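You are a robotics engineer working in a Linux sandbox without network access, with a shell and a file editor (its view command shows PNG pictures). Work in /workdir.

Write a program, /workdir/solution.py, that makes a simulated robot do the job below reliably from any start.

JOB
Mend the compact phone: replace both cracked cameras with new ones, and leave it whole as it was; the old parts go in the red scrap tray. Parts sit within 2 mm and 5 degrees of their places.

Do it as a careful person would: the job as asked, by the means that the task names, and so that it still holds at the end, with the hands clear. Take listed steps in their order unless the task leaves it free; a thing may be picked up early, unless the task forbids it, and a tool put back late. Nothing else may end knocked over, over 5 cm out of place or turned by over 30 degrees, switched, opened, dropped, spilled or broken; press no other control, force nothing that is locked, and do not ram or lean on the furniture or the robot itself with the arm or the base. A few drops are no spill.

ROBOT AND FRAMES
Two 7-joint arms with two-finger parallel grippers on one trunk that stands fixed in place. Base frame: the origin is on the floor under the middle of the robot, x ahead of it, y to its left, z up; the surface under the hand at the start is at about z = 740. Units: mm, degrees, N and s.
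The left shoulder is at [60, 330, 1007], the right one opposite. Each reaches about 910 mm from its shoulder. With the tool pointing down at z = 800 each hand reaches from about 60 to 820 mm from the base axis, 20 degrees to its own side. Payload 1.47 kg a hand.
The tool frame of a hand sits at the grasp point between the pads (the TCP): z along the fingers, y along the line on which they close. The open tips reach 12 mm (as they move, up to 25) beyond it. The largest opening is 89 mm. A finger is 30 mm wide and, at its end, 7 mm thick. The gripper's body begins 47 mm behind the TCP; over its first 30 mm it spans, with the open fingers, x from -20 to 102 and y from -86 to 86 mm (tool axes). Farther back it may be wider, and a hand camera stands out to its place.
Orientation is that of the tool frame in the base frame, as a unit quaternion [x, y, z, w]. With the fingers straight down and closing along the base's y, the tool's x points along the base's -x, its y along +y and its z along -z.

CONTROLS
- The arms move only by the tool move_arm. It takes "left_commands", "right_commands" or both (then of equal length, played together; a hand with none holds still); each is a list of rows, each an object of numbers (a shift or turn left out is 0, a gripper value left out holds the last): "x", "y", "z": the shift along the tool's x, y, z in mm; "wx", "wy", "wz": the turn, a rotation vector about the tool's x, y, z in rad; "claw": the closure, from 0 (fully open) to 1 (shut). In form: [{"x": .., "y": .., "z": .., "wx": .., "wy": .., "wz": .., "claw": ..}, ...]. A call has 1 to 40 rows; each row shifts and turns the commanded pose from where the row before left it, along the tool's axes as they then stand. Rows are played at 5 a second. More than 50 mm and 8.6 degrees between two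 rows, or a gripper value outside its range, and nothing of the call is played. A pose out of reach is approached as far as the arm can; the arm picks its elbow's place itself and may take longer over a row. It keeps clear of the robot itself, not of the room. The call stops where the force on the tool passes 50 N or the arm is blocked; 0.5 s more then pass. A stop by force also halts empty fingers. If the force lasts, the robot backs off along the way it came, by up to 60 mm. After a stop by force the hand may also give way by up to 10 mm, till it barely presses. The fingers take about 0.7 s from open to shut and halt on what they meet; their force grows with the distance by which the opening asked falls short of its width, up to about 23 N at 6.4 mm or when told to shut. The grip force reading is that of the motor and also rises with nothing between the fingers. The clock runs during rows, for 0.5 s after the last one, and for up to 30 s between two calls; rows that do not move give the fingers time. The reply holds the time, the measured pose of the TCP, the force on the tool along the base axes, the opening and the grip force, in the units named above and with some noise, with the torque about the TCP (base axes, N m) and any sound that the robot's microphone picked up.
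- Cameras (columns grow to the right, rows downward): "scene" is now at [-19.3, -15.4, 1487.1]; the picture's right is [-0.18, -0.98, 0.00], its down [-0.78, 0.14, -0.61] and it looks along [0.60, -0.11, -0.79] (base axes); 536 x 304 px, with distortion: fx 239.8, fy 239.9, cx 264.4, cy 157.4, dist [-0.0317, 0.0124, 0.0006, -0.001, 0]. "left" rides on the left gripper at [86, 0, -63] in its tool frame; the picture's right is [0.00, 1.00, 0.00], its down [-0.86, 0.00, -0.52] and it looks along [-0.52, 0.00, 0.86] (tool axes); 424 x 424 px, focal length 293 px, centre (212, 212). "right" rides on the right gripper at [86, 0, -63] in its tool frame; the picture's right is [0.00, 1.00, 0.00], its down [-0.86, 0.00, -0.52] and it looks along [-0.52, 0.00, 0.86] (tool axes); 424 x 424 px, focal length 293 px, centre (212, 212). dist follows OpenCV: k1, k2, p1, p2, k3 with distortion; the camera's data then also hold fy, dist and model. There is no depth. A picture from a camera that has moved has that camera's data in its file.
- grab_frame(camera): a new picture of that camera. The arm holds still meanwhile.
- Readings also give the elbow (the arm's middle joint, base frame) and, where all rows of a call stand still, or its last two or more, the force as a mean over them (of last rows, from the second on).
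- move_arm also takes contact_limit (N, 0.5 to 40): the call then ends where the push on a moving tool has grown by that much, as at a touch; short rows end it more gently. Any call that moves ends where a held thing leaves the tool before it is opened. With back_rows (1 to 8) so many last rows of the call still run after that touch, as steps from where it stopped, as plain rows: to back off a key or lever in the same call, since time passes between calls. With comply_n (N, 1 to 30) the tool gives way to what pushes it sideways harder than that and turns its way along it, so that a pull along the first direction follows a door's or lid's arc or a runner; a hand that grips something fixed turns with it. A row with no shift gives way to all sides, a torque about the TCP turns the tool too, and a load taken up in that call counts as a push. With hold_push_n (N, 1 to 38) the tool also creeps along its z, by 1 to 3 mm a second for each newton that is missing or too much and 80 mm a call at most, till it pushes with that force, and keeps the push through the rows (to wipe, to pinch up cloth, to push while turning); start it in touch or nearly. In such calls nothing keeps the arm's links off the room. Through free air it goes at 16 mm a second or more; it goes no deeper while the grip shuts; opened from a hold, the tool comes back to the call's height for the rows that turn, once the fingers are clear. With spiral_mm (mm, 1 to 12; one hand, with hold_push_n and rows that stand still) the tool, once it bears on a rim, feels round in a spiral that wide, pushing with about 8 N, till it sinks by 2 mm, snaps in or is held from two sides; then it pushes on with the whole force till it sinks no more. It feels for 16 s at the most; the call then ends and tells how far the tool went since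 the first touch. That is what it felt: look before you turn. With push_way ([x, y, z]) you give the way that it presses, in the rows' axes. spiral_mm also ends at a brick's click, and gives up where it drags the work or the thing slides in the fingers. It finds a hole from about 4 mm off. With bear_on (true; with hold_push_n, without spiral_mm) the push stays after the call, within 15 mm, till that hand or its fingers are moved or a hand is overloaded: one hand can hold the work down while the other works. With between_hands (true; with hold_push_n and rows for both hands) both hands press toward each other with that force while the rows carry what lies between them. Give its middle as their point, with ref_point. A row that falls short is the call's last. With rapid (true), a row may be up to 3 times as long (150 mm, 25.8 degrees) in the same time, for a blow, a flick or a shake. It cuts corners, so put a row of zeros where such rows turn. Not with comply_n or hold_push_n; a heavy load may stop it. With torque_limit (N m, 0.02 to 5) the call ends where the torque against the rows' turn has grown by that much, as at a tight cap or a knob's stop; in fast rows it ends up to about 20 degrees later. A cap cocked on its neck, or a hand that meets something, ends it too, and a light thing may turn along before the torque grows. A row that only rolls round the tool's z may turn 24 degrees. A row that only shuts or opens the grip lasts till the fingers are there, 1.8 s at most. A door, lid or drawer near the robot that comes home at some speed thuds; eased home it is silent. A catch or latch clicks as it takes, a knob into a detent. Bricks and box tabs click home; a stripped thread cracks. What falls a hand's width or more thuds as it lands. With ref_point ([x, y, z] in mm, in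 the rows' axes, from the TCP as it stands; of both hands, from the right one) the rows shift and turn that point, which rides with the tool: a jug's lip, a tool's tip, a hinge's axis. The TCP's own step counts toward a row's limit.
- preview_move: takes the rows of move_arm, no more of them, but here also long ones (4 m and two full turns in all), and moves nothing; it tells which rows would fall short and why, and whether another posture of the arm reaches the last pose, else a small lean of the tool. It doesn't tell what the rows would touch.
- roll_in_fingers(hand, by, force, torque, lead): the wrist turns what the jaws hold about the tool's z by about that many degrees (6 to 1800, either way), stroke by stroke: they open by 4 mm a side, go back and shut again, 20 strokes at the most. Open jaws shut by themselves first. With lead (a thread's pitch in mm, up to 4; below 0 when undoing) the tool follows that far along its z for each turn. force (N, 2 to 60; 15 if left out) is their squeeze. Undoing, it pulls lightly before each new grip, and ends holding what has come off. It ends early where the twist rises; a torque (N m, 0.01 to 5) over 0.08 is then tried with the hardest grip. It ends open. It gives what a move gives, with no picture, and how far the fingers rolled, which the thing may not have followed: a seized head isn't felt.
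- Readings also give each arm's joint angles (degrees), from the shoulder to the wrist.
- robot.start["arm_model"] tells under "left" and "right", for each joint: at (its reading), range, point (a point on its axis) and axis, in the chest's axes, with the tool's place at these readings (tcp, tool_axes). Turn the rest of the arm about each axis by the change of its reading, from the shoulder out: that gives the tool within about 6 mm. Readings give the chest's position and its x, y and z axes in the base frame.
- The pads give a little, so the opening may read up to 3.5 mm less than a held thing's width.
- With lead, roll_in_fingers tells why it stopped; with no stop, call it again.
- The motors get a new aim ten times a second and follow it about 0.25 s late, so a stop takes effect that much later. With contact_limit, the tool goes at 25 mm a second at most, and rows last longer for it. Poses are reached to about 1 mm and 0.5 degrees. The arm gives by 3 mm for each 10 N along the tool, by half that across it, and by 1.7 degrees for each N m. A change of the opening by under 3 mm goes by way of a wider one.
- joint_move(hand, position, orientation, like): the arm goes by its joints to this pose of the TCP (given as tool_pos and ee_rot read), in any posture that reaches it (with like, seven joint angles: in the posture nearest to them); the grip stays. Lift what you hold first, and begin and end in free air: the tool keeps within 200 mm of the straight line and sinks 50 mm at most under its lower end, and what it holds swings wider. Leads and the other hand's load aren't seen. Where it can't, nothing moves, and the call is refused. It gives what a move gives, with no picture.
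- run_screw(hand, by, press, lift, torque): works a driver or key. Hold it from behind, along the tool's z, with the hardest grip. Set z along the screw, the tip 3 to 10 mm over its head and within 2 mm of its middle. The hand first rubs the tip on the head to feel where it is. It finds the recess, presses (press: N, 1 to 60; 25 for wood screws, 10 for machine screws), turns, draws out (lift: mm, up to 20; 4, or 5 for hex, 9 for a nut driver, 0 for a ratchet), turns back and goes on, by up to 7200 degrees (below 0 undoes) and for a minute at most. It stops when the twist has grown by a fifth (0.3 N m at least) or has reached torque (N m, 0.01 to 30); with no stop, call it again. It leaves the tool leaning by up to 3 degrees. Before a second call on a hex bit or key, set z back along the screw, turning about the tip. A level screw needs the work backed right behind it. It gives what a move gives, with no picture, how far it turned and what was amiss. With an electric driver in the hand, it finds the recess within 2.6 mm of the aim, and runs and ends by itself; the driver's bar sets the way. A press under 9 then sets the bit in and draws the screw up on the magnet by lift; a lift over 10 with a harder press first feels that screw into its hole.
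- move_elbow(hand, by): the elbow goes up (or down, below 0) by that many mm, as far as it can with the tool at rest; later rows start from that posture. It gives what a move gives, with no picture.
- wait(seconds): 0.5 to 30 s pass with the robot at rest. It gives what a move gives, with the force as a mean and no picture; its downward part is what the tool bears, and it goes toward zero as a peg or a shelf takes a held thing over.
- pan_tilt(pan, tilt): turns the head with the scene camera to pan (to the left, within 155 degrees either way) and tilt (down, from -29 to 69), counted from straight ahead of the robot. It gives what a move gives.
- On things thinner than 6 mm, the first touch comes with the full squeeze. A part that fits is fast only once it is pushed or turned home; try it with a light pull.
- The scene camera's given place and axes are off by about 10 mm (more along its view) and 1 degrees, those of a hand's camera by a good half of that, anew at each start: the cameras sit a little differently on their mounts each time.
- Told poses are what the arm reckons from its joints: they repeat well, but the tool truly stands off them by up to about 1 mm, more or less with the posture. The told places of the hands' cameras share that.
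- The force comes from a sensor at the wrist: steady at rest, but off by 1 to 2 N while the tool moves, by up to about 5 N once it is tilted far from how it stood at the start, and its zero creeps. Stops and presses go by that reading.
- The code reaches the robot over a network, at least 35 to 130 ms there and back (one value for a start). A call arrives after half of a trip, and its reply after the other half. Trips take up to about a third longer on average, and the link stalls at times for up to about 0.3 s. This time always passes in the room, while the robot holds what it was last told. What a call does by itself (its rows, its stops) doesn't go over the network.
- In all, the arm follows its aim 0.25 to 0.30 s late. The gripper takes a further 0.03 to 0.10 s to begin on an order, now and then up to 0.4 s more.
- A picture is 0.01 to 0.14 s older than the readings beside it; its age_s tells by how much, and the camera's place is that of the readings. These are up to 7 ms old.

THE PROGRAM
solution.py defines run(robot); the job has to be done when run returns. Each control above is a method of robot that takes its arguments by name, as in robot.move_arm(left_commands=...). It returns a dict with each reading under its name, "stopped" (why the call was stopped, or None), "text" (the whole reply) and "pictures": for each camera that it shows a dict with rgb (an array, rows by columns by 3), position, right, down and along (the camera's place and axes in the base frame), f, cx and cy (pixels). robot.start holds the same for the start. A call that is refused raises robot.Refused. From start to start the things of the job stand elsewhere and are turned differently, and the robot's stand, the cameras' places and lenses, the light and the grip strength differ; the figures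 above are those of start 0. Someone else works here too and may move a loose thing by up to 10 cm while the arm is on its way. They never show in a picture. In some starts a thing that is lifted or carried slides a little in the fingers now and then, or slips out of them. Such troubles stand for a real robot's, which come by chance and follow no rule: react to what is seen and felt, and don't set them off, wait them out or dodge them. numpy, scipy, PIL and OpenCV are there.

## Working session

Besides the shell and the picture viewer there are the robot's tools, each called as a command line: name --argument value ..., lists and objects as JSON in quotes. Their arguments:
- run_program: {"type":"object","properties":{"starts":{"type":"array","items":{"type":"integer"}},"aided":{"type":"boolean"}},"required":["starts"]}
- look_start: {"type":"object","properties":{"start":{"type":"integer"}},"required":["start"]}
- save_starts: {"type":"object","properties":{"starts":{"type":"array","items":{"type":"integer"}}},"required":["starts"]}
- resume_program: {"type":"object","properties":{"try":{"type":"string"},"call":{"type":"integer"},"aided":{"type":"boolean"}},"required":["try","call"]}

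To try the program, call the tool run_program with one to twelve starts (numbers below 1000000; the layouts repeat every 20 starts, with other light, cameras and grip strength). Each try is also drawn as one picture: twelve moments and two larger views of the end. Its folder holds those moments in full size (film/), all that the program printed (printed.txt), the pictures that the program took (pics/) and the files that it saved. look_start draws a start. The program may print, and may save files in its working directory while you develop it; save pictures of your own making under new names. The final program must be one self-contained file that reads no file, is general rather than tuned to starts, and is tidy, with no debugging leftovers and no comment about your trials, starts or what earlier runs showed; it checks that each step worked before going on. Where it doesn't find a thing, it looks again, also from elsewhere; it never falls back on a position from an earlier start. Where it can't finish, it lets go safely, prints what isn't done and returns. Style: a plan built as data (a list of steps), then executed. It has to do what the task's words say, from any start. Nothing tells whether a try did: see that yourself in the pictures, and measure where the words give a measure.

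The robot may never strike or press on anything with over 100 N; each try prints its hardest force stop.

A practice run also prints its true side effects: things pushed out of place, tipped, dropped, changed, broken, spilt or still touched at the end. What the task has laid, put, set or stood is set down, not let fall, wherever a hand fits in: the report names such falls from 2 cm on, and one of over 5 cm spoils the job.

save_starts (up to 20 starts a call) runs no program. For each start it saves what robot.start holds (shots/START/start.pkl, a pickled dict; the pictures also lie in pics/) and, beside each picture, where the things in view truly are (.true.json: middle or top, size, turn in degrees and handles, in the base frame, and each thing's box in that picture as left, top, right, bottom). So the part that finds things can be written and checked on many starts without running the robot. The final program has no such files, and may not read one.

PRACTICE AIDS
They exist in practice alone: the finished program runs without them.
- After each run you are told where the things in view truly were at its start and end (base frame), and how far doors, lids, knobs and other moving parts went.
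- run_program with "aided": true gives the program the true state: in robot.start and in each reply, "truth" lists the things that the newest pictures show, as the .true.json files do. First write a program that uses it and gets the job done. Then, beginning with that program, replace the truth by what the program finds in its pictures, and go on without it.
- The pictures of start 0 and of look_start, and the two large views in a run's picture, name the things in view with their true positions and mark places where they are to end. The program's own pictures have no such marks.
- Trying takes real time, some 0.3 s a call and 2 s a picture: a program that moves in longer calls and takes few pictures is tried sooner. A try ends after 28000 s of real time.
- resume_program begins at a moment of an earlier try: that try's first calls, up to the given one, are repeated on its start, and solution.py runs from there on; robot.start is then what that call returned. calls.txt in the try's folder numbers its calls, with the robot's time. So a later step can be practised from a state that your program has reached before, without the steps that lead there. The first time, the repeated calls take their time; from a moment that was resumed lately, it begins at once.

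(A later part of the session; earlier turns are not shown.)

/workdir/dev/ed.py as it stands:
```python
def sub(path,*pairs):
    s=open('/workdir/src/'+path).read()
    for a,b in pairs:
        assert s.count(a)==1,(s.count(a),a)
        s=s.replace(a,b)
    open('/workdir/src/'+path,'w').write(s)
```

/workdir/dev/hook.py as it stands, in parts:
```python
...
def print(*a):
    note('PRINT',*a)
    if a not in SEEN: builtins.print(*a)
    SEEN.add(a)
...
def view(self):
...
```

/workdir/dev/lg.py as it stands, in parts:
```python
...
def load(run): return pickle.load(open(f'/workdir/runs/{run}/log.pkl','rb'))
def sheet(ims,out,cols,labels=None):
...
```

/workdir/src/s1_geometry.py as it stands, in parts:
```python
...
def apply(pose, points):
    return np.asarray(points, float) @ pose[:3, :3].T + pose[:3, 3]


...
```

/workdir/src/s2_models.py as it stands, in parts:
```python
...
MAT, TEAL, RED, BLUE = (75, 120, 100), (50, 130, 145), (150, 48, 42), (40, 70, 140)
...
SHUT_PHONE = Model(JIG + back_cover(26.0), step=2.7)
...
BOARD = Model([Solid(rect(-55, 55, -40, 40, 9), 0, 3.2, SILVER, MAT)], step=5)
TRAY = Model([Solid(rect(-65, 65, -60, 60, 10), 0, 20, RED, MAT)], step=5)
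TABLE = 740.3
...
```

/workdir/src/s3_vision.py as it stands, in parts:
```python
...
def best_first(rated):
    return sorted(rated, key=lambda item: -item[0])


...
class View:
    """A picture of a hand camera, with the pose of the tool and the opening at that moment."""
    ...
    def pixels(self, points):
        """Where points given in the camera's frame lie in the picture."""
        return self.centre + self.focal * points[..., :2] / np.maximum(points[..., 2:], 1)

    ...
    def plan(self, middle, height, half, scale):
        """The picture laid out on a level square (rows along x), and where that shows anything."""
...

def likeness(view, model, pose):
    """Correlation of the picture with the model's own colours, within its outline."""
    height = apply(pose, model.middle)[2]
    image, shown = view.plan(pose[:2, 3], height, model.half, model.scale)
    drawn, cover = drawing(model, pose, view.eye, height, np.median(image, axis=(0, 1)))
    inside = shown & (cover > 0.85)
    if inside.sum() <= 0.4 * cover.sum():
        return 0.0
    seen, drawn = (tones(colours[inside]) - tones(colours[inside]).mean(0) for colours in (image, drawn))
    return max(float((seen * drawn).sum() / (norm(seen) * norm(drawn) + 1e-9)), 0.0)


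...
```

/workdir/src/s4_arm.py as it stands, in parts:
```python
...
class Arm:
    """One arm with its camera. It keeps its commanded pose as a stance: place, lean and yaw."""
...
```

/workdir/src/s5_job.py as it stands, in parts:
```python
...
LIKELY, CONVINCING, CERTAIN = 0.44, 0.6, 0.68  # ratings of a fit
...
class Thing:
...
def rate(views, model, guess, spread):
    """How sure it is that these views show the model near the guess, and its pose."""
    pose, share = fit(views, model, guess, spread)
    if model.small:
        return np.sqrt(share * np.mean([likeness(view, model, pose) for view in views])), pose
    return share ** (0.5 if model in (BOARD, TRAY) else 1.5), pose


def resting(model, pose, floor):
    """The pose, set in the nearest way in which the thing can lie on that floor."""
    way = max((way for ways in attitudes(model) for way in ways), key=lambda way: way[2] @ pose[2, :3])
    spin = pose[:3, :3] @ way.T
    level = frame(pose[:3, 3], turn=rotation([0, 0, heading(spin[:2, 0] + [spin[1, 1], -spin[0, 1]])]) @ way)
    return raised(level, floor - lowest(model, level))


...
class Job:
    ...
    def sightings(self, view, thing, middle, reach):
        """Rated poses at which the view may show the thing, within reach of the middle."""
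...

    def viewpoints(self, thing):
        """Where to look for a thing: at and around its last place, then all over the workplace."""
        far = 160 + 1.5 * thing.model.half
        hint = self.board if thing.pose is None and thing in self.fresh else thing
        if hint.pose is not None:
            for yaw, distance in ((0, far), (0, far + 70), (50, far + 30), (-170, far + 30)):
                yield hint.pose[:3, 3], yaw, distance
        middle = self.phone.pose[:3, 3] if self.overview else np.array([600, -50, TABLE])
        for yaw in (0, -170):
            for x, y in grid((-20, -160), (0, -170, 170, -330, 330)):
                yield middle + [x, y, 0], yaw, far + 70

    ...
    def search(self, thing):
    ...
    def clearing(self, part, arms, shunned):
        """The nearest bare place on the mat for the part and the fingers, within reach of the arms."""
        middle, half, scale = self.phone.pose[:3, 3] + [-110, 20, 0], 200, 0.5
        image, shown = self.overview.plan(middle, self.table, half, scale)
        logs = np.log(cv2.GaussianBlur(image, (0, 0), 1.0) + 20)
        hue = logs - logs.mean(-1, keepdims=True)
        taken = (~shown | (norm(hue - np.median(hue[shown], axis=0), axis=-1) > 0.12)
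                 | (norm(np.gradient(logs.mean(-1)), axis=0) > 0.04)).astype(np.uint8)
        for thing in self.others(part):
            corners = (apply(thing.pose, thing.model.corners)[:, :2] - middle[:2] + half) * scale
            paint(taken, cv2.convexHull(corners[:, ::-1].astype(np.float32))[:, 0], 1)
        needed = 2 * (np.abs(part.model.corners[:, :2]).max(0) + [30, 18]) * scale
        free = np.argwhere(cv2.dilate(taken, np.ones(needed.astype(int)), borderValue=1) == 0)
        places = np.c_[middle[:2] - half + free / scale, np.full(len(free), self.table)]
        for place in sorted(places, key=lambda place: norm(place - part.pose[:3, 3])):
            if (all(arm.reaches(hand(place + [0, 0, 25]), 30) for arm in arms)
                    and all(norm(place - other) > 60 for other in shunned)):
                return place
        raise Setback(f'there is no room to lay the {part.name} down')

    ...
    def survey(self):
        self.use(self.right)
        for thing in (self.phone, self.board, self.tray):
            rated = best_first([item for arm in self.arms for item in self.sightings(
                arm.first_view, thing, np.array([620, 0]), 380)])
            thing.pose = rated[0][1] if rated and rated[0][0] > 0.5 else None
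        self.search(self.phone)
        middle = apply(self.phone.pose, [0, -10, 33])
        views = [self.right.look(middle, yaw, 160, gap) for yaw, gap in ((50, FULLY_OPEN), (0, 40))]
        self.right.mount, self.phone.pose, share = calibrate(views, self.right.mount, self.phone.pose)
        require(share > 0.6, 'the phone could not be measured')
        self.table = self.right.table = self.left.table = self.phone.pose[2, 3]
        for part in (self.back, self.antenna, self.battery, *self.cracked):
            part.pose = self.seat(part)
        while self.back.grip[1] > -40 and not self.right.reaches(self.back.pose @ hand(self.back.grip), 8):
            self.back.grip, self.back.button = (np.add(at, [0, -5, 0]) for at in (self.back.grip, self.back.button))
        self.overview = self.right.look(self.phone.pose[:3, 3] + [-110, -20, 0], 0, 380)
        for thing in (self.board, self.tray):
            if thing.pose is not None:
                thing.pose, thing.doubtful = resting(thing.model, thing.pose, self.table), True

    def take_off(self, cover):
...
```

View /workdir/runs/034_start207/film.png

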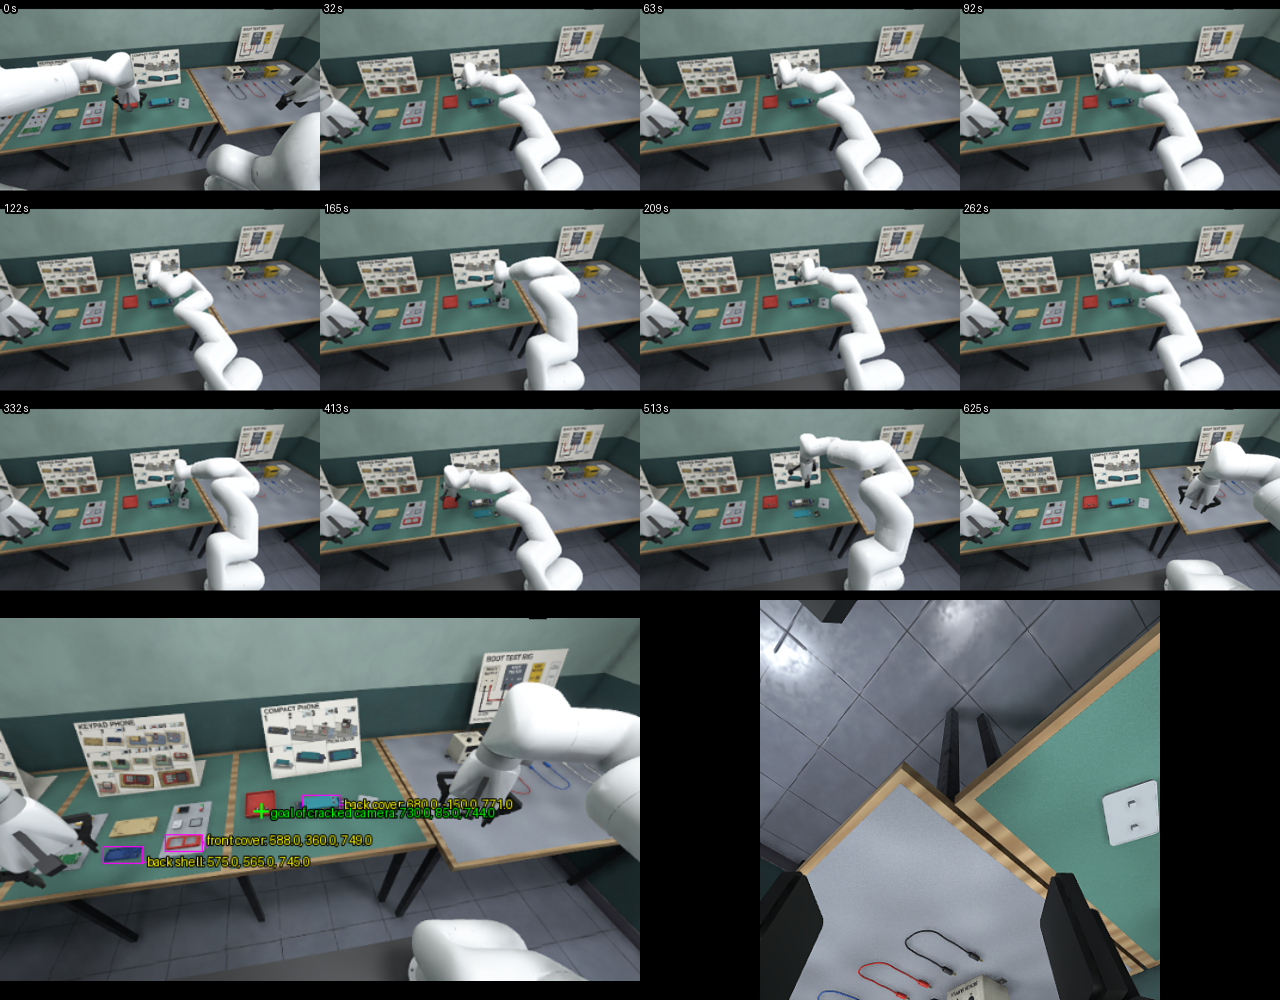

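```bash
cd /workdir/dev; cat tv.py; sed -n 1,30p c2.py; ls; ls ../runs | awk -F_ '{print $1}' | uniq -c | tail -15
```

```text
import sys,pickle,time; sys.path.insert(0,'/workdir/dev')
exec(''.join(open('/workdir/src/'+f).read() for f in ('s1_geometry.py','s2_models.py','s3_vision.py')))
from lg import load,get,sheet
np.set_printoptions(suppress=True,precision=2,linewidth=200)
def V(e,mount=MOUNT): return View(e['pic'],e['p'],e['gap'],mount)
def vec(T): return np.r_[T[:3,3],rotation_vector(T)]
def overlay(view,items,c=None,rad=None,size=400,gain=1.4):
    items=[(m,inv(view.camera)@T) for m,T in items]
    if c is None:
        uv=np.vstack([view.pixels(apply(T,m.corners)) for m,T in items]) if items else np.array([[0,0],[424,424]]); lo,hi=np.clip(uv.min(0),0,424),np.clip(uv.max(0),0,424); c=(lo+hi)/2
        rad=rad or (hi-lo).max()/2+10
    s=size/2/rad
    M=np.array([[-s,0,(c[0]+rad)*s],[0,-s,(c[1]+rad)*s]],float)
    o=cv2.warpAffine(view.rgb*(0.7+0.3*view.clear[...,None]),M,(size,size),flags=cv2.INTER_CUBIC)
    o=np.clip(255*(np.clip(o,0,255)/255.)**(1/gain),0,255).astype(np.uint8)
    for m,T in items:
        uv=view.pixels(apply(T,m.points[m.seen(inv(T)[:3,3])]))@M[:,:2].T+M[:,2]
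        for p in np.clip(uv,-999,9999): cv2.circle(o,tuple(int(round(v*8)) for v in p),8,(255,0,255),-1,cv2.LINE_AA,3)
    return o
def turns(step,full=360): return [rotation([0,0,a]) for a in range(0,full,step)]
# rank and rating of the true fallen module among sightings, near and wide
import sys,time
exec(''.join(open('/workdir/src/'+f).read() for f in ('s1_geometry.py','s2_models.py','s3_vision.py','s4_arm.py','s5_job.py')))
from lg import load
np.set_printoptions(suppress=True,precision=1,linewidth=200)
def V(e): return View(e['pic'],e['p'],e['gap'],e['mount'])
def mkjob(e):
    j=Job.__new__(Job); j.table=e['things']['phone0'][2,3]; j.phone=Thing('phone',SHUT_PHONE,e['things']['phone0']); j.parts=[]; return j
CASES=[('031_start5',(691,-95,772),CRACKED_CAMERA,(30,31)),('031_start2',(697,28,770),CRACKED_CAMERA,(30,31)),('031_start4',(622,-334,748),FRESH_CAMERA,(45,46)),('029_start2',(612,-125,746),FRESH_CAMERA,(41,67,106,42,38,35)),('029_start0',(597,-141,756),FRESH_CAMERA,(105,73,212,254,47,50)),('029_start4',(642,141,754),CRACKED_CAMERA,(403,96,231,444,35,37)),
 ('028_start17',(571.7,-190,755),FRESH_CAMERA,(7,46)),('028_start17',(667.3,-98,770),CRACKED_CAMERA,(21,22)),('028_start17',(693.2,-98,770),FRESH_CAMERA,(48,49)),('028_start17',(704,165,748),CRACKED_CAMERA,(24,68))]
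for run,xyz,model,ns in CASES:
    if len(sys.argv)>1:
        if model is not CRACKED_CAMERA: continue
        model.solids[0].colour[:]=float(sys.argv[1])
    L=load(run); s=''
    for n in ns:
        e=L[n]; j=mkjob(e); th=Part('x',model); v=V(e)
        if run=='029_start4': j.parts=[Part('o',model,e['things']['cracked camera6'])]
        r=j.sightings(v,th,np.array(xyz,float),22)
        mid=lambda p: apply(p,[0,4.5,4])
        off=lambda p: norm(np.cross(mid(p)-np.array(xyz),(np.array(xyz)-v.eye)/norm(np.array(xyz)-v.eye)))
        good=[(k,sc,p) for k,(sc,p) in enumerate(r) if off(p)<4]; bad=[sc for sc,p in r if off(p)>8]
        s+=' | v%d %s bad %.2f'%(n,'#%d %.2f t%.0f'%(good[0][0],good[0][1],tilt(good[0][2])) if good else '-',max(bad+[0]))
    print(run[-7:],s,flush=True)
a1.py
a2.py
arm1.py
c1.py
c2.py
e1.py
e2.py
e3.py
e4.py
e5.py
e6.py
e7.py
e8.py
e9.py
ed.py
hook.py
lg.py
lib0.py
m1.py
m2.py
m3.py
m4.py
m5.py
m6.py
mont.py
sum.sh
t1.py
t2.py
t3.py
t4.py
t5.py
t6.py
tv.py
v0.py
vv.py
x1.py
x2.py
x3.py
x4.py
x5.py
      1 019
      1 020
      1 021
      1 022
      5 023
     12 024
      1 026
      1 027
      3 028
      6 029
      1 030
      5 031
      8 032
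      5 033
     12 034
```

```bash
cd /workdir/dev; cat > h.py <<'E'
import sys,time
exec(''.join(open('/workdir/src/'+f).read() for f in ('s1_geometry.py','s2_models.py','s3_vision.py','s4_arm.py','s5_job.py')))
from lg import load,sheet
np.set_printoptions(suppress=True,precision=1,linewidth=200)
def V(e): return View(e['pic'],e['p'],e['gap'],e['mount'])
def mkjob(e):
    j=Job.__new__(Job); j.table=e['things']['phone0'][2,3]; j.phone=Thing('phone',SHUT_PHONE,e['things']['phone0']); j.parts=[]
    j.arms=[]
    for o in (-1,1):
        a=Arm.__new__(Arm); a.shoulder=np.array([60.0,330*o,1007]); j.arms.append(a)
    return j
E
cat > c3.py <<'E'
exec(open('h.py').read())
import glob,os
ims=[];labs=[]
for d in sorted(glob.glob('../runs/034_*'))+sorted(glob.glob('../runs/024_*'))[:12]:
    L=load(os.path.basename(d)); e=L[5]; j=mkjob(e); v=V(e); s=''
    for name,m in (('b',BOARD),('t',TRAY)):
        r=j.sightings(v,Thing('x',m),np.array([620,0]),380)
        s+=' | %s '%name+' '.join('%.2f(%.0f %.0f)'%(sc,*p[:2,3]) for sc,p in r[:5:2])
    fv=[e['things'][k] for k in ('spares board2','scrap tray1')]
    print(d[-12:],s,' first:',[None if p is None else p[:2,3] for p in fv],flush=True)
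    ims.append(np.uint8(cv2.resize(v.rgb,(280,280)))[::-1,::-1].copy()); labs.append(d[-3:])
sheet(ims[:12],'/tmp/s.png',4,labs[:12])
E
python3 c3.py
```

```text
034_start200  | b 0.94(552 -308) 0.94(552 -308) 0.94(552 -308) | t 0.48(493 -76) 0.42(602 78) 0.38(602 97)  first: [array([ 553.7, -301.7]), array([636.5, 187.6])]
034_start201  | b 0.94(642 -356) 0.94(642 -356) 0.94(642 -356) | t 0.57(736 -125) 0.47(544 -128) 0.39(653 46)  first: [array([ 644. , -351.9]), array([690., 138.])]
034_start202  | b 0.94(547 -249) 0.94(547 -250) 0.94(547 -250) | t 0.75(396 87) 0.75(396 87) 0.29(404 88)  first: [array([ 548.7, -247. ]), array([737.8, 184.8])]
034_start203  | b 0.94(552 -88) 0.94(552 -88) 0.94(552 -88) | t 0.25(710 -316) 0.23(718 -320) 0.20(727 -332)  first: [array([555.8, -87.8]), array([736.9, 285.9])]
034_start204  | b 0.98(618 -301) 0.98(618 -301) 0.98(618 -301) | t 0.46(543 -75) 0.38(651 79) 0.35(648 98)  first: [array([ 617.4, -297.1]), array([682.2, 185. ])]
034_start205  | b 0.94(552 -234) 0.94(552 -234) 0.94(552 -234) | t 0.49(397 87) 0.46(594 -70) 0.25(424 -377)  first: [array([ 550.2, -233.5]), array([736.6, 185.1])]
034_start206  | b 0.94(545 -145) 0.94(545 -145) 0.94(545 -145) | t 0.72(397 89) 0.41(702 79) 0.36(702 99)  first: [array([ 544.5, -143.5]), array([738. , 185.3])]
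034_start207  | b 0.98(654 -344) 0.98(654 -344) 0.98(654 -344) | t 0.67(397 -15) 0.60(397 -20) 0.59(396 -18)  first: [array([926.1, -21.4]), array([733.8,  84.1])]
034_start208  | b 0.98(676 -249) 0.98(676 -249) 0.98(676 -249) | t 0.51(396 83) 0.36(701 98) 0.22(701 86)  first: [array([ 677. , -244.9]), array([734.6, 185.4])]
034_start209  | b 0.97(540 -271) 0.97(540 -271) 0.97(540 -271) | t 0.77(396 85) 0.35(400 84) 0.28(406 87)  first: [array([ 544.2, -266.5]), array([735.8, 185.4])]
034_start210  | b 0.95(600 -150) 0.95(600 -150) 0.95(600 -150) | t 0.20(732 -379) 0.20(722 -359) 0.19(724 -367)  first: [array([ 598.7, -147.1]), array([721.4, 240.2])]
034_start211  | b 0.94(571 -304) 0.94(571 -304) 0.94(571 -304) | t 0.47(544 -71) 0.45(539 -75) 0.38(653 98)  first: [array([ 570.6, -302.8]), array([673.3, 191. ])]
024_start100  | b 0.94(554 -310) 0.94(553 -310) 0.94(553 -309) | t 0.45(492 -72) 0.38(597 96) 0.18(597 86)  first: [array([ 552.9, -304.3]), array([636.9, 189.4])]
024_start101  | b 0.94(641 -354) 0.94(641 -354) 0.94(641 -354) | t 0.40(650 29) 0.34(651 47) 0.33(651 45)  first: [array([ 641.2, -351. ]), array([687. , 137.5])]
024_start102  | b 0.93(548 -250) 0.93(548 -250) 0.93(548 -250) | t 0.69(396 85) 0.46(594 -76) 0.36(698 97)  first: [array([ 548.5, -247.7]), array([742.2, 182.9])]
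024_start103  | b 0.94(553 -87) 0.93(553 -87) 0.93(553 -87) | t 0.24(722 -313) 0.22(739 -329) 0.17(731 -319)  first: [array([554.7, -88.6]), array([740.2, 286.5])]
024_start104  | b 0.98(618 -302) 0.98(618 -302) 0.98(618 -302) | t 0.39(652 79) 0.34(650 97) 0.23(356 87)  first: [array([ 617.4, -295.1]), array([685.9, 186.4])]
024_start105  | b 0.89(551 -236) 0.89(551 -236) 0.89(551 -236) | t 0.66(397 -114) 0.65(392 -120) 0.33(405 -109)  first: [array([ 552.1, -233.3]), array([735.6, 181.7])]
024_start106  | b 0.94(544 -146) 0.94(544 -146) 0.94(544 -146) | t 0.37(399 86) 0.36(399 86) 0.30(404 88)  first: [array([ 548.3, -144.7]), array([737.5, 188.2])]
024_start107  | b 0.97(654 -343) 0.97(654 -343) 0.97(654 -343) | t 0.38(701 -2) 0.34(699 -19) 0.13(412 -6)  first: [array([ 657.7, -336.8]), array([736.9,  94.5])]
024_start108  | b 0.98(678 -249) 0.98(678 -249) 0.98(678 -249) | t 0.78(396 88) 0.78(396 88) 0.30(404 86)  first: [array([ 679.9, -242.7]), array([735.7, 186.5])]
024_start109  | b 0.98(542 -270) 0.98(542 -270) 0.98(542 -270) | t 0.76(396 89) 0.76(396 89) 0.28(406 86)  first: [array([ 541.8, -265.2]), array([741.6, 186.4])]
024_start110  | b 0.96(599 -150) 0.96(599 -150) 0.96(599 -150) | t 0.23(727 -367) 0.22(737 -373) 0.19(748 -384)  first: [array([ 599.5, -149. ]), array([734.6, 237.7])]
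024_start111  | b 0.93(571 -305) 0.93(571 -305) 0.93(571 -305) | t 0.40(652 78) 0.38(657 92) 0.38(654 97)  first: [array([ 572.9, -302.1]), array([688.2, 185.5])]
```

View /tmp/s.png

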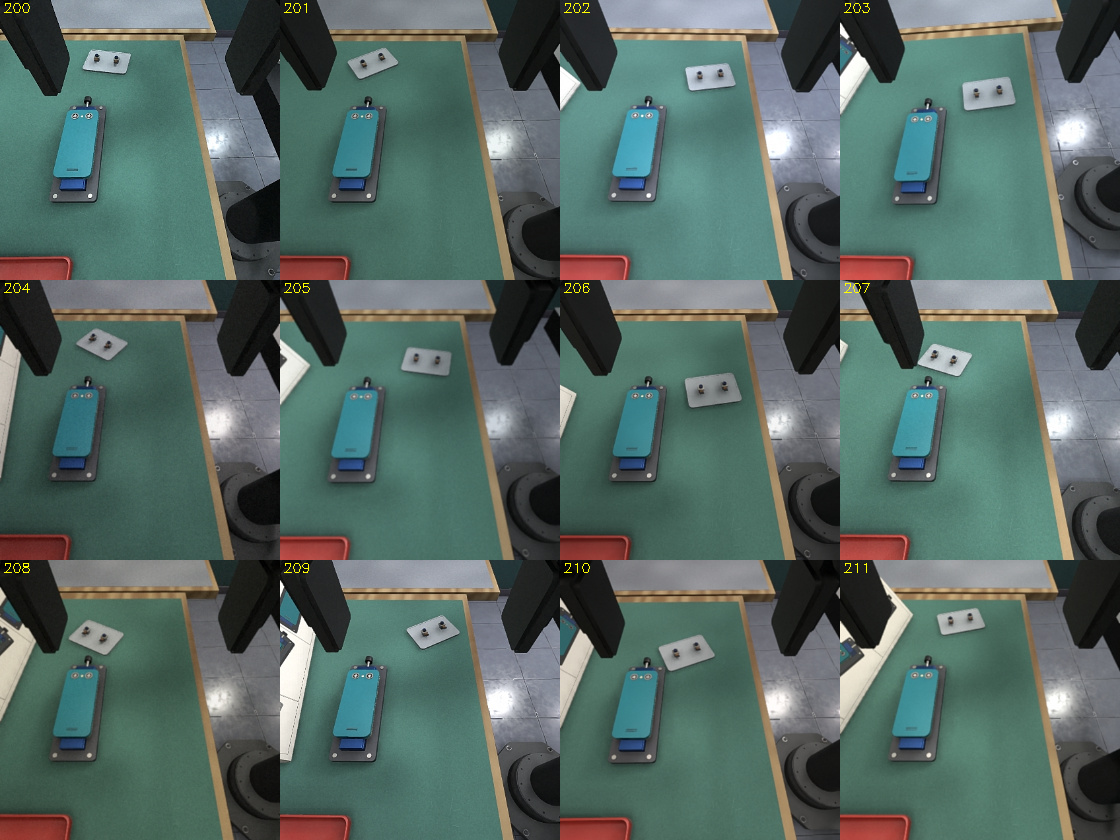

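```bash
cd /workdir/dev; cat ed.py; cat x5.py; cat x4.py; grep -l 'slipped out' ../runs/0{19,20,21,22,23,24,26,27,28}_*/printed.txt ../runs/034*/printed.txt 2>/dev/null; for d in ../runs/02[3-4]_* ../runs/034_*; do echo -n "$(basename $d):$(grep -c ' search ' $d/trace.txt 2>/dev/null) "; done
```

```text
def sub(path,*pairs):
    s=open('/workdir/src/'+path).read()
    for a,b in pairs:
        assert s.count(a)==1,(s.count(a),a)
        s=s.replace(a,b)
    open('/workdir/src/'+path,'w').write(s)

# staged drops: the first carry of a named part ends with a drop at a given place in the phone's frame
PLAN=None; DONE=[]
CASES={(680,-50):[('back cover',(-70.5,-10,14),0),('cracked camera',(95,90,12),0),('new camera',(100,-90,40),40)],
       (580,-100):[('back cover',(36,-4,42),0),('antenna cover',(-64,-40,12),0),('new camera',(-120,-110,35),-50)],
       (630,-50):[('back cover',(-40,10,42),0),('antenna cover',(-31,-30,40),0),('new camera',(0,10,40),0)],
       (680,-150):[('antenna cover',(0,30,40),0),('new camera',(95,-60,14),0),('back cover',(0,30,42),0)],
       (580,-50):[('back cover',(15,-30,42),0),('new camera',(-34,-20,40),0),('cracked camera',(-35,40,40),0)]}
_travel=Arm.travel
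def travel(self,goal,gap=None,rest=0):
    j=JOB[0]
    if self.part:
        key=tuple(int(round(v/50)*50+(30 if i==0 else 0)) for i,v in enumerate(j.phone.pose[:2,3]-[30,0]))
        for name,at,lean in CASES.get(key,[]):
            if name==self.part.name and name not in DONE:
                DONE.append(name); part=self.part
                pose=frame(apply(j.phone.pose,at),turn=rotation([0,lean,0]))@inv(self.held)
                if not self.reaches(pose,5): pose=self.leaning(pose[:3,3]+[0,0,4],self.bearing(pose[:3,3])-90,25)
                self.head_for(pose); self.move(pose,10,rest=1)
                self.part=None; self.set_gap(self.gap+8); self.set_gap(0); self.part=part
                builtins.print('DROP',name,at); note('PRINT DROP',name,at,show(self.tool))
                self.check_load()
    return _travel(self,goal,gap,rest)
Arm.travel=travel

# injected drops
import random
DROPS=[]; RNG=[None]; MAX_DROPS=3
_travel=Arm.travel
def travel(self,goal,gap=None,rest=0):
    if RNG[0] is None: RNG[0]=random.Random(int(self.first_view.rgb.sum())+SALT)
    R=RNG[0]
    if self.part and len(DROPS)<MAX_DROPS and R.random()<WEIGHT.get(self.part.name,0) and norm((goal-self.tool)[:2,3])>30:
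        f=R.choice([0.02,0.15,0.3,0.45,0.6,0.75,0.9,1.0] if self.part.model.small else [0.02,0.1,0.2,0.3,0.45,0.6,0.75,0.9]); DROPS.append(f)
        self.rise()
        end=self.stance(raised(goal,max(self.lift_needed(goal),0)))
        mid=self.aim+(end-self.aim)*f; way=(end-self.aim)/norm((end-self.aim)[:3])*(f<1)
        if R.random()<P_LEAN:
            a=R.uniform(0,6.28); m=R.uniform(10,30 if self.part.model.small else 12); mid[3:5]+=m*np.cos(a),m*np.sin(a); mid[2]+=4; mid[5]+=R.uniform(-15,15)
        self.move(stance_pose(mid-way*12),25,rest=2*(f==1))
        part=self.part; self.part=None
        self.move(stance_pose(mid+way*8),7,gap=min(self.gap+8,89),rest=2*(f==1)); self.set_gap(0); self.part=part
        builtins.print('DROP',part.name,f); note('PRINT DROP',part.name,f,show(self.tool))
        self.check_load()
    return _travel(self,goal,gap,rest)
Arm.travel=travel
SALT=2; P_LEAN=0.6
WEIGHT={'back cover':.5,'antenna cover':.3,'cracked camera':.25,'new camera':.55,'battery':.3}
../runs/023_start23/printed.txt
023_start20:1 023_start22:1 023_start23:1 023_start27:1 023_start30:1 024_start100:3 024_start101:3 024_start102:3 024_start103:3 024_start104:3 024_start105:4 024_start106:3 024_start107:3 024_start108:3 024_start109:3 024_start110:3 024_start111:4 034_start200:3 034_start201:3 034_start202:3 034_start203:3 034_start204:3 034_start205:3 034_start206:3 034_start207:3 034_start208:3 034_start209:3 034_start210:3 034_start211:3 
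```

```bash
cd /workdir/dev; cat > p1.py <<'E'
from ed import sub
sub('s3_vision.py',
('''def likeness(view, model, pose):''','''def hues(colours):
    logs = np.log(colours + 20)
    return logs - logs.mean(-1, keepdims=True)


def off_colour(view, model, pose):
    """Whether the picture shows another colour in the middle of a plain thing than its own."""
    image, shown = view.plan(pose[:2, 3], pose[2, 3], 30, 0.5)
    return not shown.any() or norm(np.median(hues(image[shown]), axis=0) - hues(model.solids[0].colour)) > 0.3


def likeness(view, model, pose):'''))
sub('s5_job.py',
('''    return share ** (0.5 if model in (BOARD, TRAY) else 1.5), pose
''','''    if model in (BOARD, TRAY):
        return 0.0 if all(off_colour(view, model, pose) for view in views) else np.sqrt(share), pose
    return share ** 1.5, pose
'''),
('''        hint = self.board if thing.pose is None and thing in self.fresh else thing
        if hint.pose is not None:
''','''        hints = [thing, *self.fresh, self.board] if thing in self.fresh else [thing]
        for hint in [hint for hint in hints if hint.pose is not None][:1]:
'''),
('''        logs = np.log(cv2.GaussianBlur(image, (0, 0), 1.0) + 20)
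        hue = logs - logs.mean(-1, keepdims=True)
        taken = (~shown | (norm(hue - np.median(hue[shown], axis=0), axis=-1) > 0.12)
                 | (norm(np.gradient(logs.mean(-1)), axis=0) > 0.04)).astype(np.uint8)
''','''        image = cv2.GaussianBlur(image, (0, 0), 1.0)
        taken = (~shown | (norm(hues(image) - np.median(hues(image[shown]), axis=0), axis=-1) > 0.12)
                 | (norm(np.gradient(np.log(image + 20).mean(-1)), axis=0) > 0.04)).astype(np.uint8)
'''),
('''    def viewpoints(self, thing):''','''    def glance(self, thing, views):
        """Makes a first guess at where a large thing is."""
        rated = [item for view in views for item in self.sightings(view, thing, np.array([620, 0]), 380)]
        for score, pose in best_first(rated)[:1]:
            if score > LIKELY:
                thing.pose, thing.doubtful = resting(thing.model, pose, self.table), True

    def viewpoints(self, thing):'''),
('''        for thing in (self.phone, self.board, self.tray):
            rated = best_first([item for arm in self.arms for item in self.sightings(
                arm.first_view, thing, np.array([620, 0]), 380)])
            thing.pose = rated[0][1] if rated and rated[0][0] > 0.5 else None
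        self.search(self.phone)
''','''        first_views = [arm.first_view for arm in self.arms]
        self.glance(self.phone, first_views)
        self.search(self.phone)
'''),
('''        for thing in (self.board, self.tray):
            if thing.pose is not None:
                thing.pose, thing.doubtful = resting(thing.model, thing.pose, self.table), True
''','''        self.glance(self.board, [self.overview])
        self.glance(self.tray, first_views)
'''))
E
python3 p1.py
cat > c4.py <<'E'
exec(open('h.py').read())
import glob,os
out=[]
for d in sorted(glob.glob('../runs/034_*'))+sorted(glob.glob('../runs/024_*'))+sorted(glob.glob('../runs/03[12]_*')):
    L=load(os.path.basename(d)); e=L[5]; j=mkjob(e); v=V(e); s=''
    for name,m in (('b',BOARD),('t',TRAY)):
        r=j.sightings(v,Thing('x',m),np.array([620,0]),380)
        s+=' | %s '%name+' '.join('%.2f(%.0f %.0f)'%(sc,*p[:2,3]) for sc,p in r[:1])
    # hue distance of the tray in all views that look at it
    ds=[]
    T=L[-1]['things']['scrap tray1']
    for e in L[6:]:
        v=V(e); px=v.pixels(apply(inv(v.camera),T[:3,3]))
        if (abs(px-212)<120).all():
            im,sh=v.plan(T[:2,3],T[2,3],30,.5)
            if sh.any(): ds.append(norm(np.median(hues(im[sh]),axis=0)-hues(TRAY.solids[0].colour)))
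    print(d[-12:],s,'tray hue %.2f..%.2f'%(min(ds),max(ds)) if ds else '',flush=True)
E
python3 c4.py
```

```text
034_start200  | b 0.94(552 -308) | t 0.00(493 -76) tray hue 0.19..0.32
034_start201  | b 0.94(642 -356) | t 0.00(544 -128) tray hue 0.15..0.28
034_start202  | b 0.94(547 -249) | t 0.00(396 87) tray hue 0.14..0.35
034_start203  | b 0.94(552 -88) | t 0.00(718 -320) tray hue 0.07..0.27
034_start204  | b 0.98(618 -301) | t 0.00(648 98) tray hue 0.12..0.26
034_start205  | b 0.94(552 -234) | t 0.00(594 -70) tray hue 0.12..0.31
034_start206  | b 0.94(545 -145) | t 0.00(702 99) tray hue 0.13..0.28
034_start207  | b 0.98(654 -344) | t 0.00(396 -18) tray hue 0.14..0.26
034_start208  | b 0.98(676 -249) | t 0.00(701 98) tray hue 0.07..0.26
034_start209  | b 0.97(540 -271) | t 0.00(396 85) tray hue 0.10..0.30
034_start210  | b 0.95(600 -150) | t 0.00(732 -379) tray hue 0.07..0.27
034_start211  | b 0.94(571 -304) | t 0.00(544 -71) tray hue 0.10..0.27
024_start100  | b 0.94(554 -310) | t 0.00(597 96) tray hue 0.19..0.24
024_start101  | b 0.94(641 -354) | t 0.00(651 47) tray hue 0.16..0.22
024_start102  | b 0.93(548 -250) | t 0.00(698 97) tray hue 0.20..0.32
024_start103  | b 0.94(553 -87) | t 0.00(731 -319) tray hue 0.11..0.29
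024_start104  | b 0.98(618 -302) | t 0.00(650 97) tray hue 0.20..0.28
024_start105  | b 0.89(551 -236) | t 0.00(405 -109) tray hue 0.21..0.22
024_start106  | b 0.94(544 -146) | t 0.00(399 86) tray hue 0.27..0.38
024_start107  | b 0.97(654 -343) | t 0.00(701 -2) tray hue 0.19..0.23
024_start108  | b 0.98(678 -249) | t 0.00(396 88) tray hue 0.18..0.31
024_start109  | b 0.98(542 -270) | t 0.00(396 89) tray hue 0.15..0.27
024_start110  | b 0.96(599 -150) | t 0.00(737 -373) tray hue 0.17..0.27
024_start111  | b 0.93(571 -305) | t 0.00(654 97) tray hue 0.18..0.27
s/031_start0  | b 0.95(552 -307) | t 0.00(318 -377) tray hue 0.14..0.26
s/031_start2  | b 0.95(547 -250) | t 0.00(399 85) tray hue 0.08..0.31
s/031_start4  | b 0.99(619 -302) | t 0.00(544 -72) tray hue 0.13..0.30
s/031_start5  | b 0.93(550 -234) | t 0.00(395 88) tray hue 0.09..0.30
s/031_start6  | b 0.95(545 -146) | t 0.00(397 86) tray hue 0.17..0.38
s/032_start1  | b 0.98(644 -358) | t 0.00(651 49) tray hue 0.19..0.30
/032_start11  | b 0.90(571 -303) | t 0.00(347 90) tray hue 0.06..0.25
/032_start12  | b 0.92(511 -324) | t 0.00(493 -125) tray hue 0.03..0.30
/032_start13  | b 0.97(485 -163) | t 0.00(602 98) tray hue 0.24..0.29
s/032_start5  | b 0.94(550 -234) | t 0.00(395 87) tray hue 0.05..0.31
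s/032_start7  | b 0.98(656 -342) | t 0.00(595 -170) tray hue 0.17..0.27
s/032_start8  | b 0.99(677 -250) | t 0.00(397 88) tray hue 0.13..0.36
s/032_start9  | b 0.98(542 -269) | t 0.00(396 85) 
```

```bash
cd /workdir/dev; cat > c5.py <<'E'
exec(open('h.py').read())
import glob,os
A=[];W=[]
for d in sorted(glob.glob('../runs/034_*'))+sorted(glob.glob('../runs/024_*')):
    L=load(os.path.basename(d))
    T=L[-1]['things']['scrap tray1']
    for e in L[6:]:
        v=V(e); px=v.pixels(apply(inv(v.camera),T[:3,3]))
        if (abs(px-212)<150).all():
            im,sh=v.plan(T[:2,3],T[2,3],30,.5)
            if sh.any(): A.append(np.median(hues(im[sh]),axis=0))
    v=V(L[5]); im,sh=v.plan((420,-100),740,30,.5); h=hues(im[sh]); W.append(np.percentile(h[:,0]-h[:,1],95))
A=np.array(A); np.set_printoptions(precision=2); print(A.mean(0),A.std(0),hues(np.array(RED,float))); r=A[:,0]-A[:,1]; print(r.min(),r.max(),np.round(W,2))
E
python3 c5.py
```

```text
[ 0.46 -0.2  -0.26] [0.04 0.02 0.03] [ 0.64 -0.27 -0.37]
0.50772905 0.8478241 [-0.36  0.14  0.16  0.17  0.2   0.15  0.19  0.13  0.2   0.18  0.21  0.19 -0.3   0.16  0.14  0.21  0.18  0.19  0.12  0.14  0.17  0.21  0.2   0.19]
```

```bash
cd /workdir/dev; cat > p2.py <<'E'
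from ed import sub
sub('s3_vision.py',
('''def off_colour(view, model, pose):
    """Whether the picture shows another colour in the middle of a plain thing than its own."""
    image, shown = view.plan(pose[:2, 3], pose[2, 3], 30, 0.5)
    return not shown.any() or norm(np.median(hues(image[shown]), axis=0) - hues(model.solids[0].colour)) > 0.3
''','''def shows_red(view, place):
    image, shown = view.plan(place, place[2], 30, 0.5)
    return shown.any() and np.median(hues(image[shown]) @ [1, -1, 0]) > 0.35
'''))
sub('s5_job.py',
('''    if model in (BOARD, TRAY):
        return 0.0 if all(off_colour(view, model, pose) for view in views) else np.sqrt(share), pose
    return share ** 1.5, pose
''','''    if model is TRAY and not any(shows_red(view, pose[:3, 3]) for view in views):
        return 0.0, pose
    return share ** (0.5 if model in (BOARD, TRAY) else 1.5), pose
'''))
E
python3 p2.py
cat > c6.py <<'E'
exec(open('h.py').read())
import glob,os,json
from PIL import Image
# first views of all saved starts and runs: is the tray found?
import pickle
class R: pass
for d in sorted(glob.glob('../shots/*'),key=lambda s:int(s.split('/')[-1])):
    r=R(); r.start=pickle.load(open(d+'/start.pkl','rb')); j=Job(r); j.table=TABLE
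    fv=[a.first_view for a in j.arms]
    j.glance(j.phone,fv); s=''
    if j.phone.pose is None: print(d,'no phone'); continue
    rated=best_first([it for v in fv for it in j.sightings(v,j.tray,np.array([620,0]),380)])
    print(d[9:],j.phone.pose[:2,3],'%.2f'%rated[0][0],rated[0][1][:2,3]-j.phone.pose[:2,3],flush=True)
E
python3 c6.py
```

```text
0 [581.  -51.9] 0.83 [ 53.  240.1]
1 [627.5 -99.8] 0.80 [ 55.  232.7]
2 [680.9 -51.1] 0.90 [ 60.7 236.1]
3 [681.5  50.6] 0.82 [ 46.1 238.2]
4 [631.2 -49.6] 0.88 [ 56.4 233.4]
5 [678.8 -49.1] 0.85 [ 58.1 236.1]
6 [681.5 -53.9] 0.85 [ 55.4 238. ]
7 [ 676.8 -152.4] 0.96 [ 44.3 237.9]
8 [680.2 -51.4] 0.84 [ 58.2 239.1]
9 [674.5 -52.8] 0.84 [ 63.6 238.5]
10 [680.8  -2.2] 0.85 [ 58.4 237.6]
11 [627.4 -52.8] 0.86 [ 61.6 239. ]
12 [580.1 -99.3] 0.87 [ 56.  238.5]
13 [580.  -49.9] 0.81 [ 52.5 235. ]
14 [ 583.7 -149. ] 0.91 [ 47.8 234.4]
15 [ 627.6 -145.8] 0.81 [ 55.5 232.8]
16 [680.  -49.1] 0.87 [ 57.2 234.6]
17 [680.6 -48.2] 0.83 [ 53.7 233.1]
18 [580.3 -48.3] 0.87 [ 60.1 236.6]
19 [633.  -97.1] 0.86 [ 52.6 233.7]
102 [679.8 -53.9] 0.87 [ 62.4 236.8]
105 [682.6 -48.5] 0.82 [ 52.9 230.2]
106 [680.2 -48.8] 0.93 [ 57.3 237. ]
125 [682.  -47.3] 0.87 [ 53.2 233.2]
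145 [682.7 -49.5] 0.83 [ 51.9 234.5]
```

```bash
cd /workdir; grep -n -A14 'draw_free' runs/033_start9/trace.txt | cut -c1-170 | head -60; echo; grep -n -A45 'DROP antenna' runs/033_start11/trace.txt | cut -c1-170 | head -70
```

```text
55:   78   draw_free back cover
56-   90    feel_down -> 0.16 xy [0.  0.2] F [-0.4, -0.1, 0.6] gap 0.0
57-   92    search back cover
58-   96        * back cover (606.0, -59.0, 745.0) -90.0 0
59-  100     sightings -> back cover v19 [[0.46 T(607.9 -55.0 744.7 y-0.6 t0.0)] [0.34 T(611.3 -46.9 756.0 y-0.6 t12.0)]]
60-  100     sightings -> back cover v20 [[0.50 T(604.7 -57.7 742.5 y-0.3 t0.0)] [0.16 T(610.0 -36.3 746.4 y179.8 t0.0)]]
61-  100     inspect -> back cover at [648.1 -58.9 746.1]: [0.91 T(605.6 -59.1 739.9 y-0.6 t0.1)]
62-  100     confirm -> back cover True -1.00 T(605.6 -59.1 739.9 y-0.6 t0.1)
63-  115   recheck -> back cover v21 True 0.96 T(605.4 -59.5 739.9 y-0.6 t0.1)
64-  119   feel_down -> 14.98 xy [ 0.6 -0. ] F [-0.2, 0.2, 0.3] gap 72.0
65-  121   feel_down -> 15.98 xy [0.5 0.2] F [-0.2, 0.4, 0.2] gap 63.2
66-  121 PRINT take off the back cover: the fingers do not get down to the back cover
67-  123 set_gap -> 66.8 F [-2.1, 0.3, -0.5]
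68-  124 take_off back cover
69-  124  search back cover
--
229:  492   draw_free antenna cover
230-  498   recheck -> antenna cover v85 True 0.94 T(584.1 -166.1 740.5 y-0.1 t0.0)
231-  504   feel_down -> -0.54 xy [-0.1 -0.4] F [-0.4, -0.1, -0.1] gap 60.8
232-  505   set_gap -> 46.0 F [-0.4, 0.0, 0.2]
233-  508  insert antenna cover
234-  512      * antenna cover (680.0, -92.0, 776.0) -90.0 0
235-  512   measure_held -> [0.85, 0.98] 0.98 held [-0.02, 0.29, 0.5] rot [-0.1  0.1 -0. ] phone T(680.0 -50.1 740.3 y-0.1 t0.0)
236-  516   feel_down -> 1.59 xy [0.2 0.2] F [-0.2, 0.0, 1.4] gap 46.0
237-  517   set_gap -> 54.4 F [-0.5, -0.1, 0.4]
238-  519     * antenna cover (680.0, -91.0, 771.0) -90.0 0
239-  519  recheck -> antenna cover v87 True 0.86 T(680.2 -91.1 768.2 y0.1 t0.0) seat [ 0.2 -0.   0.7] y0.2 mis 0.29
240-  519  press antenna cover
241-  524   ~ heard: snap F [-0.6, -0.1, 1.1] z 796.6
242-  528  recheck -> antenna cover v88 True 0.94 T(679.7 -90.3 768.1 y0.0 t0.0) seat [-0.3  0.7  0.7] y0.1 mis 0.85
243-  528 fit_in back cover
--
249:  532   draw_free back cover
250-  558    feel_down -> 0.19 xy [-0.5  0.2] F [-0.1, 0.0, 0.9] gap 0.0
251-  567       * back cover (601.0, -59.0, 745.0) -91.0 0
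252-  567    recheck -> back cover v91 False 0.06 T(583.5 -59.1 740.2 y-0.6 t0.0)
253-  567    search back cover
254-  569     sightings -> back cover v92 [[0.24 T(529.0 -343.4 744.8 y90.0 t0.0)] [0.23 T(528.9 -343.6 744.7 y89.9 t0.0)]]
255-  574     sightings -> back cover v93 [[0.23 T(527.9 -346.0 745.0 y-89.8 t0.0)] [0.23 T(527.8 -346.3 744.8 y-89.9 t0.0)]]
256-  580     sightings -> back cover v94 [[0.72 T(600.0 -59.0 740.6 y-0.6 t0.0)] [0.34 T(584.2 -43.2 764.1 y-0.5 t0.0)]]
257-  587     sightings -> back cover v95 [[0.61 T(599.1 -57.6 742.4 y-0.5 t0.0)] [0.26 T(598.1 -56.7 743.7 y179.3 t0.0)]]
258-  587     sightings -> back cover v96 [[0.51 T(600.0 -57.0 742.4 y-0.5 t0.0)] [0.44 T(604.1 -38.0 763.9 y179.7 t0.1)]]
259-  587     inspect -> back cover at [600.  -59.  740.6]: [0.96 T(600.6 -59.1 740.1 y-0.7 t0.1)]
260-  587     confirm -> back cover True -1.00 T(600.6 -59.1 740.1 y-0.7 t0.1)
261-  608   recheck -> back cover v98 True 0.96 T(600.4 -59.1 739.6 y-0.7 t0.1)
262-  612   feel_down -> 12.96 xy [ 0.1 -0.1] F [-0.6, 0.1, 0.5] gap 74.8
263-  616   feel_down -> 0.26 xy [-0.2  0.2] F [-0.5, -0.1, 0.6] gap 62.8

88:  176   PRINT DROP antenna cover (-31, -30, 40) T(598.9 -80.2 804.6 y90.1 t179.6)
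89-  176 PRINT take off the antenna cover: the antenna cover slipped out of the fingers
90-  177 take_off antenna cover
91-  177  search antenna cover
92-  180      * antenna cover (594.0, -85.0, 758.0) -90.0 45
93-  184   sightings -> antenna cover v34 [[0.74 T(597.1 -80.9 764.3 y0.1 t48.0)] [0.15 T(639.3 -101.7 745.2 y-90.8 t0.0)]]
94-  184   sightings -> antenna cover v35 [[0.85 T(594.8 -83.8 760.5 y0.0 t48.0)] [0.85 T(594.8 -83.8 760.6 y0.1 t48.0)]]
95-  184   inspect -> antenna cover at [618.5 -82.3 772.3]: [0.94 T(595.6 -84.9 756.5 y-0.5 t45.2)]
96-  204   sightings -> antenna cover v36 [[0.15 T(648.6 -7.1 771.7 y91.4 t0.0)] [0.15 T(641.9 -7.7 770.6 y92.6 t0.0)]]
97-  204   sightings -> antenna cover v37 [[0.36 T(626.0 -24.6 743.8 y179.6 t0.0)] [0.21 T(620.7 -20.5 755.1 y-165.1 t36.0)]]
98-  204   inspect -> antenna cover at [605.5  -0.8 772.3]: [0.23 T(627.1 -25.5 741.8 y179.2 t2.2)]
99-  233   sightings -> antenna cover v38 [[0.26 T(640.9 -93.5 745.2 y-90.1 t0.0)] [0.21 T(640.7 -93.4 746.5 y-90.4 t12.0)]]
100-  233   sightings -> antenna cover v39 [[0.16 T(652.7 -105.7 743.1 y-176.8 t0.0)] [0.10 T(622.4 -95.4 742.7 y-176.4 t0.0)]]
101-  233   inspect -> antenna cover at [ 632.5 -138.9  772.3]: [0.21 T(641.1 -102.6 762.0 y178.9 t2.7)]
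102-  259   sightings -> antenna cover v40 [[0.13 T(626.5 -14.2 757.7 y174.5 t48.0)] [0.13 T(631.6 3.2 784.7 y86.5 t48.0)]]
103-  259   sightings -> antenna cover v41 [[0.16 T(648.5 -8.4 771.7 y89.8 t0.0)] [0.15 T(628.0 -0.7 754.0 y-3.3 t36.0)]]
104-  259   inspect -> antenna cover at [657.1  -3.2 772.3]: [0.19 T(627.4 7.0 774.2 y0.0 t24.0)]
105-  259   confirm -> antenna cover True -1.00 T(595.6 -84.9 756.5 y-0.5 t45.2)
106-  259  grasp antenna cover
107-  285   recheck -> antenna cover v42 True 0.90 T(595.6 -84.6 756.5 y-0.4 t45.2)
108-  289   feel_down -> 5.49 xy [ 0.3 -0.3] F [-0.5, 0.7, 0.5] gap 54.0
109-  292   feel_down -> 4.39 xy [ 0.3 -0.6] F [-0.7, 0.7, 0.5] gap 48.8
110-  294   ~ heard: pop F [-3.1, 0.7, 4.5] z 779.4
111-  294   set_gap -> 0.0 F [-3.1, 0.7, 4.5]
112-  294 PRINT take off the antenna cover: the fingers missed the antenna cover
113-  294 PRINT take off the antenna cover: other parts were heard to come loose
114-  296 set_gap -> 3.6 F [-2.1, 0.7, 0.4]
115-  298 take_off back cover
116-  300     * antenna cover (597.0, -84.0, 760.0) -90.0 52
117-  300     * cracked camera (617.0, -97.0, 772.0) -89.0 0
118-  303  sightings -> back cover v43 [[0.96 T(526.0 35.9 740.1 y0.0 t0.0)] [0.49 T(525.6 37.9 742.3 y0.3 t0.0)]]
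119-  303  inspect -> back cover at [525.7  36.1 739.8]: [0.92 T(525.9 36.0 740.1 y0.0 t0.1)]
120-  303  confirm -> back cover True -1.00 T(525.9 36.0 740.1 y0.0 t0.1)
121-  303 take_off antenna cover
122-  303  search antenna cover
123-  311   sightings -> antenna cover v46 [[0.16 T(610.6 -57.9 781.2 y-89.2 t48.0)] [0.14 T(639.1 -101.1 746.2 y-90.7 t0.0)]]
124-  311   sightings -> antenna cover v47 [[0.78 T(599.9 -86.3 752.4 y-0.4 t48.0)] [0.77 T(599.9 -86.3 752.4 y-0.4 t48.0)]]
125-  311   inspect -> antenna cover at [618.6 -81.6 772.3]: [0.94 T(598.6 -84.4 758.4 y-0.3 t51.9)]
126-  335   sightings -> antenna cover v48 [[0.13 T(637.7 -93.8 742.1 y-89.9 t0.0)] [0.10 T(616.4 -92.6 776.9 y157.2 t24.0)]]
127-  335   sightings -> antenna cover v49 [[0.13 T(622.6 -96.4 744.9 y-180.0 t0.0)] [0.07 T(599.1 -100.8 752.8 y113.1 t24.0)]]
128-  335   inspect -> antenna cover at [ 632.  -139.3  772.3]: [0.19 T(637.5 -89.6 765.9 y-90.4 t13.2)]
129-  335   confirm -> antenna cover True -1.00 T(598.6 -84.4 758.4 y-0.3 t51.9)
130-  335  grasp antenna cover
131-  362   recheck -> antenna cover v50 True 0.97 T(598.9 -83.8 758.4 y-0.2 t51.9)
132-  366   feel_down -> 7.82 xy [-0.   0.8] F [-0.1, 0.6, 0.1] gap 54.0
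133-  369   feel_down -> 6.52 xy [-0.5  0.1] F [-0.5, 0.9, 0.1] gap 48.8
```

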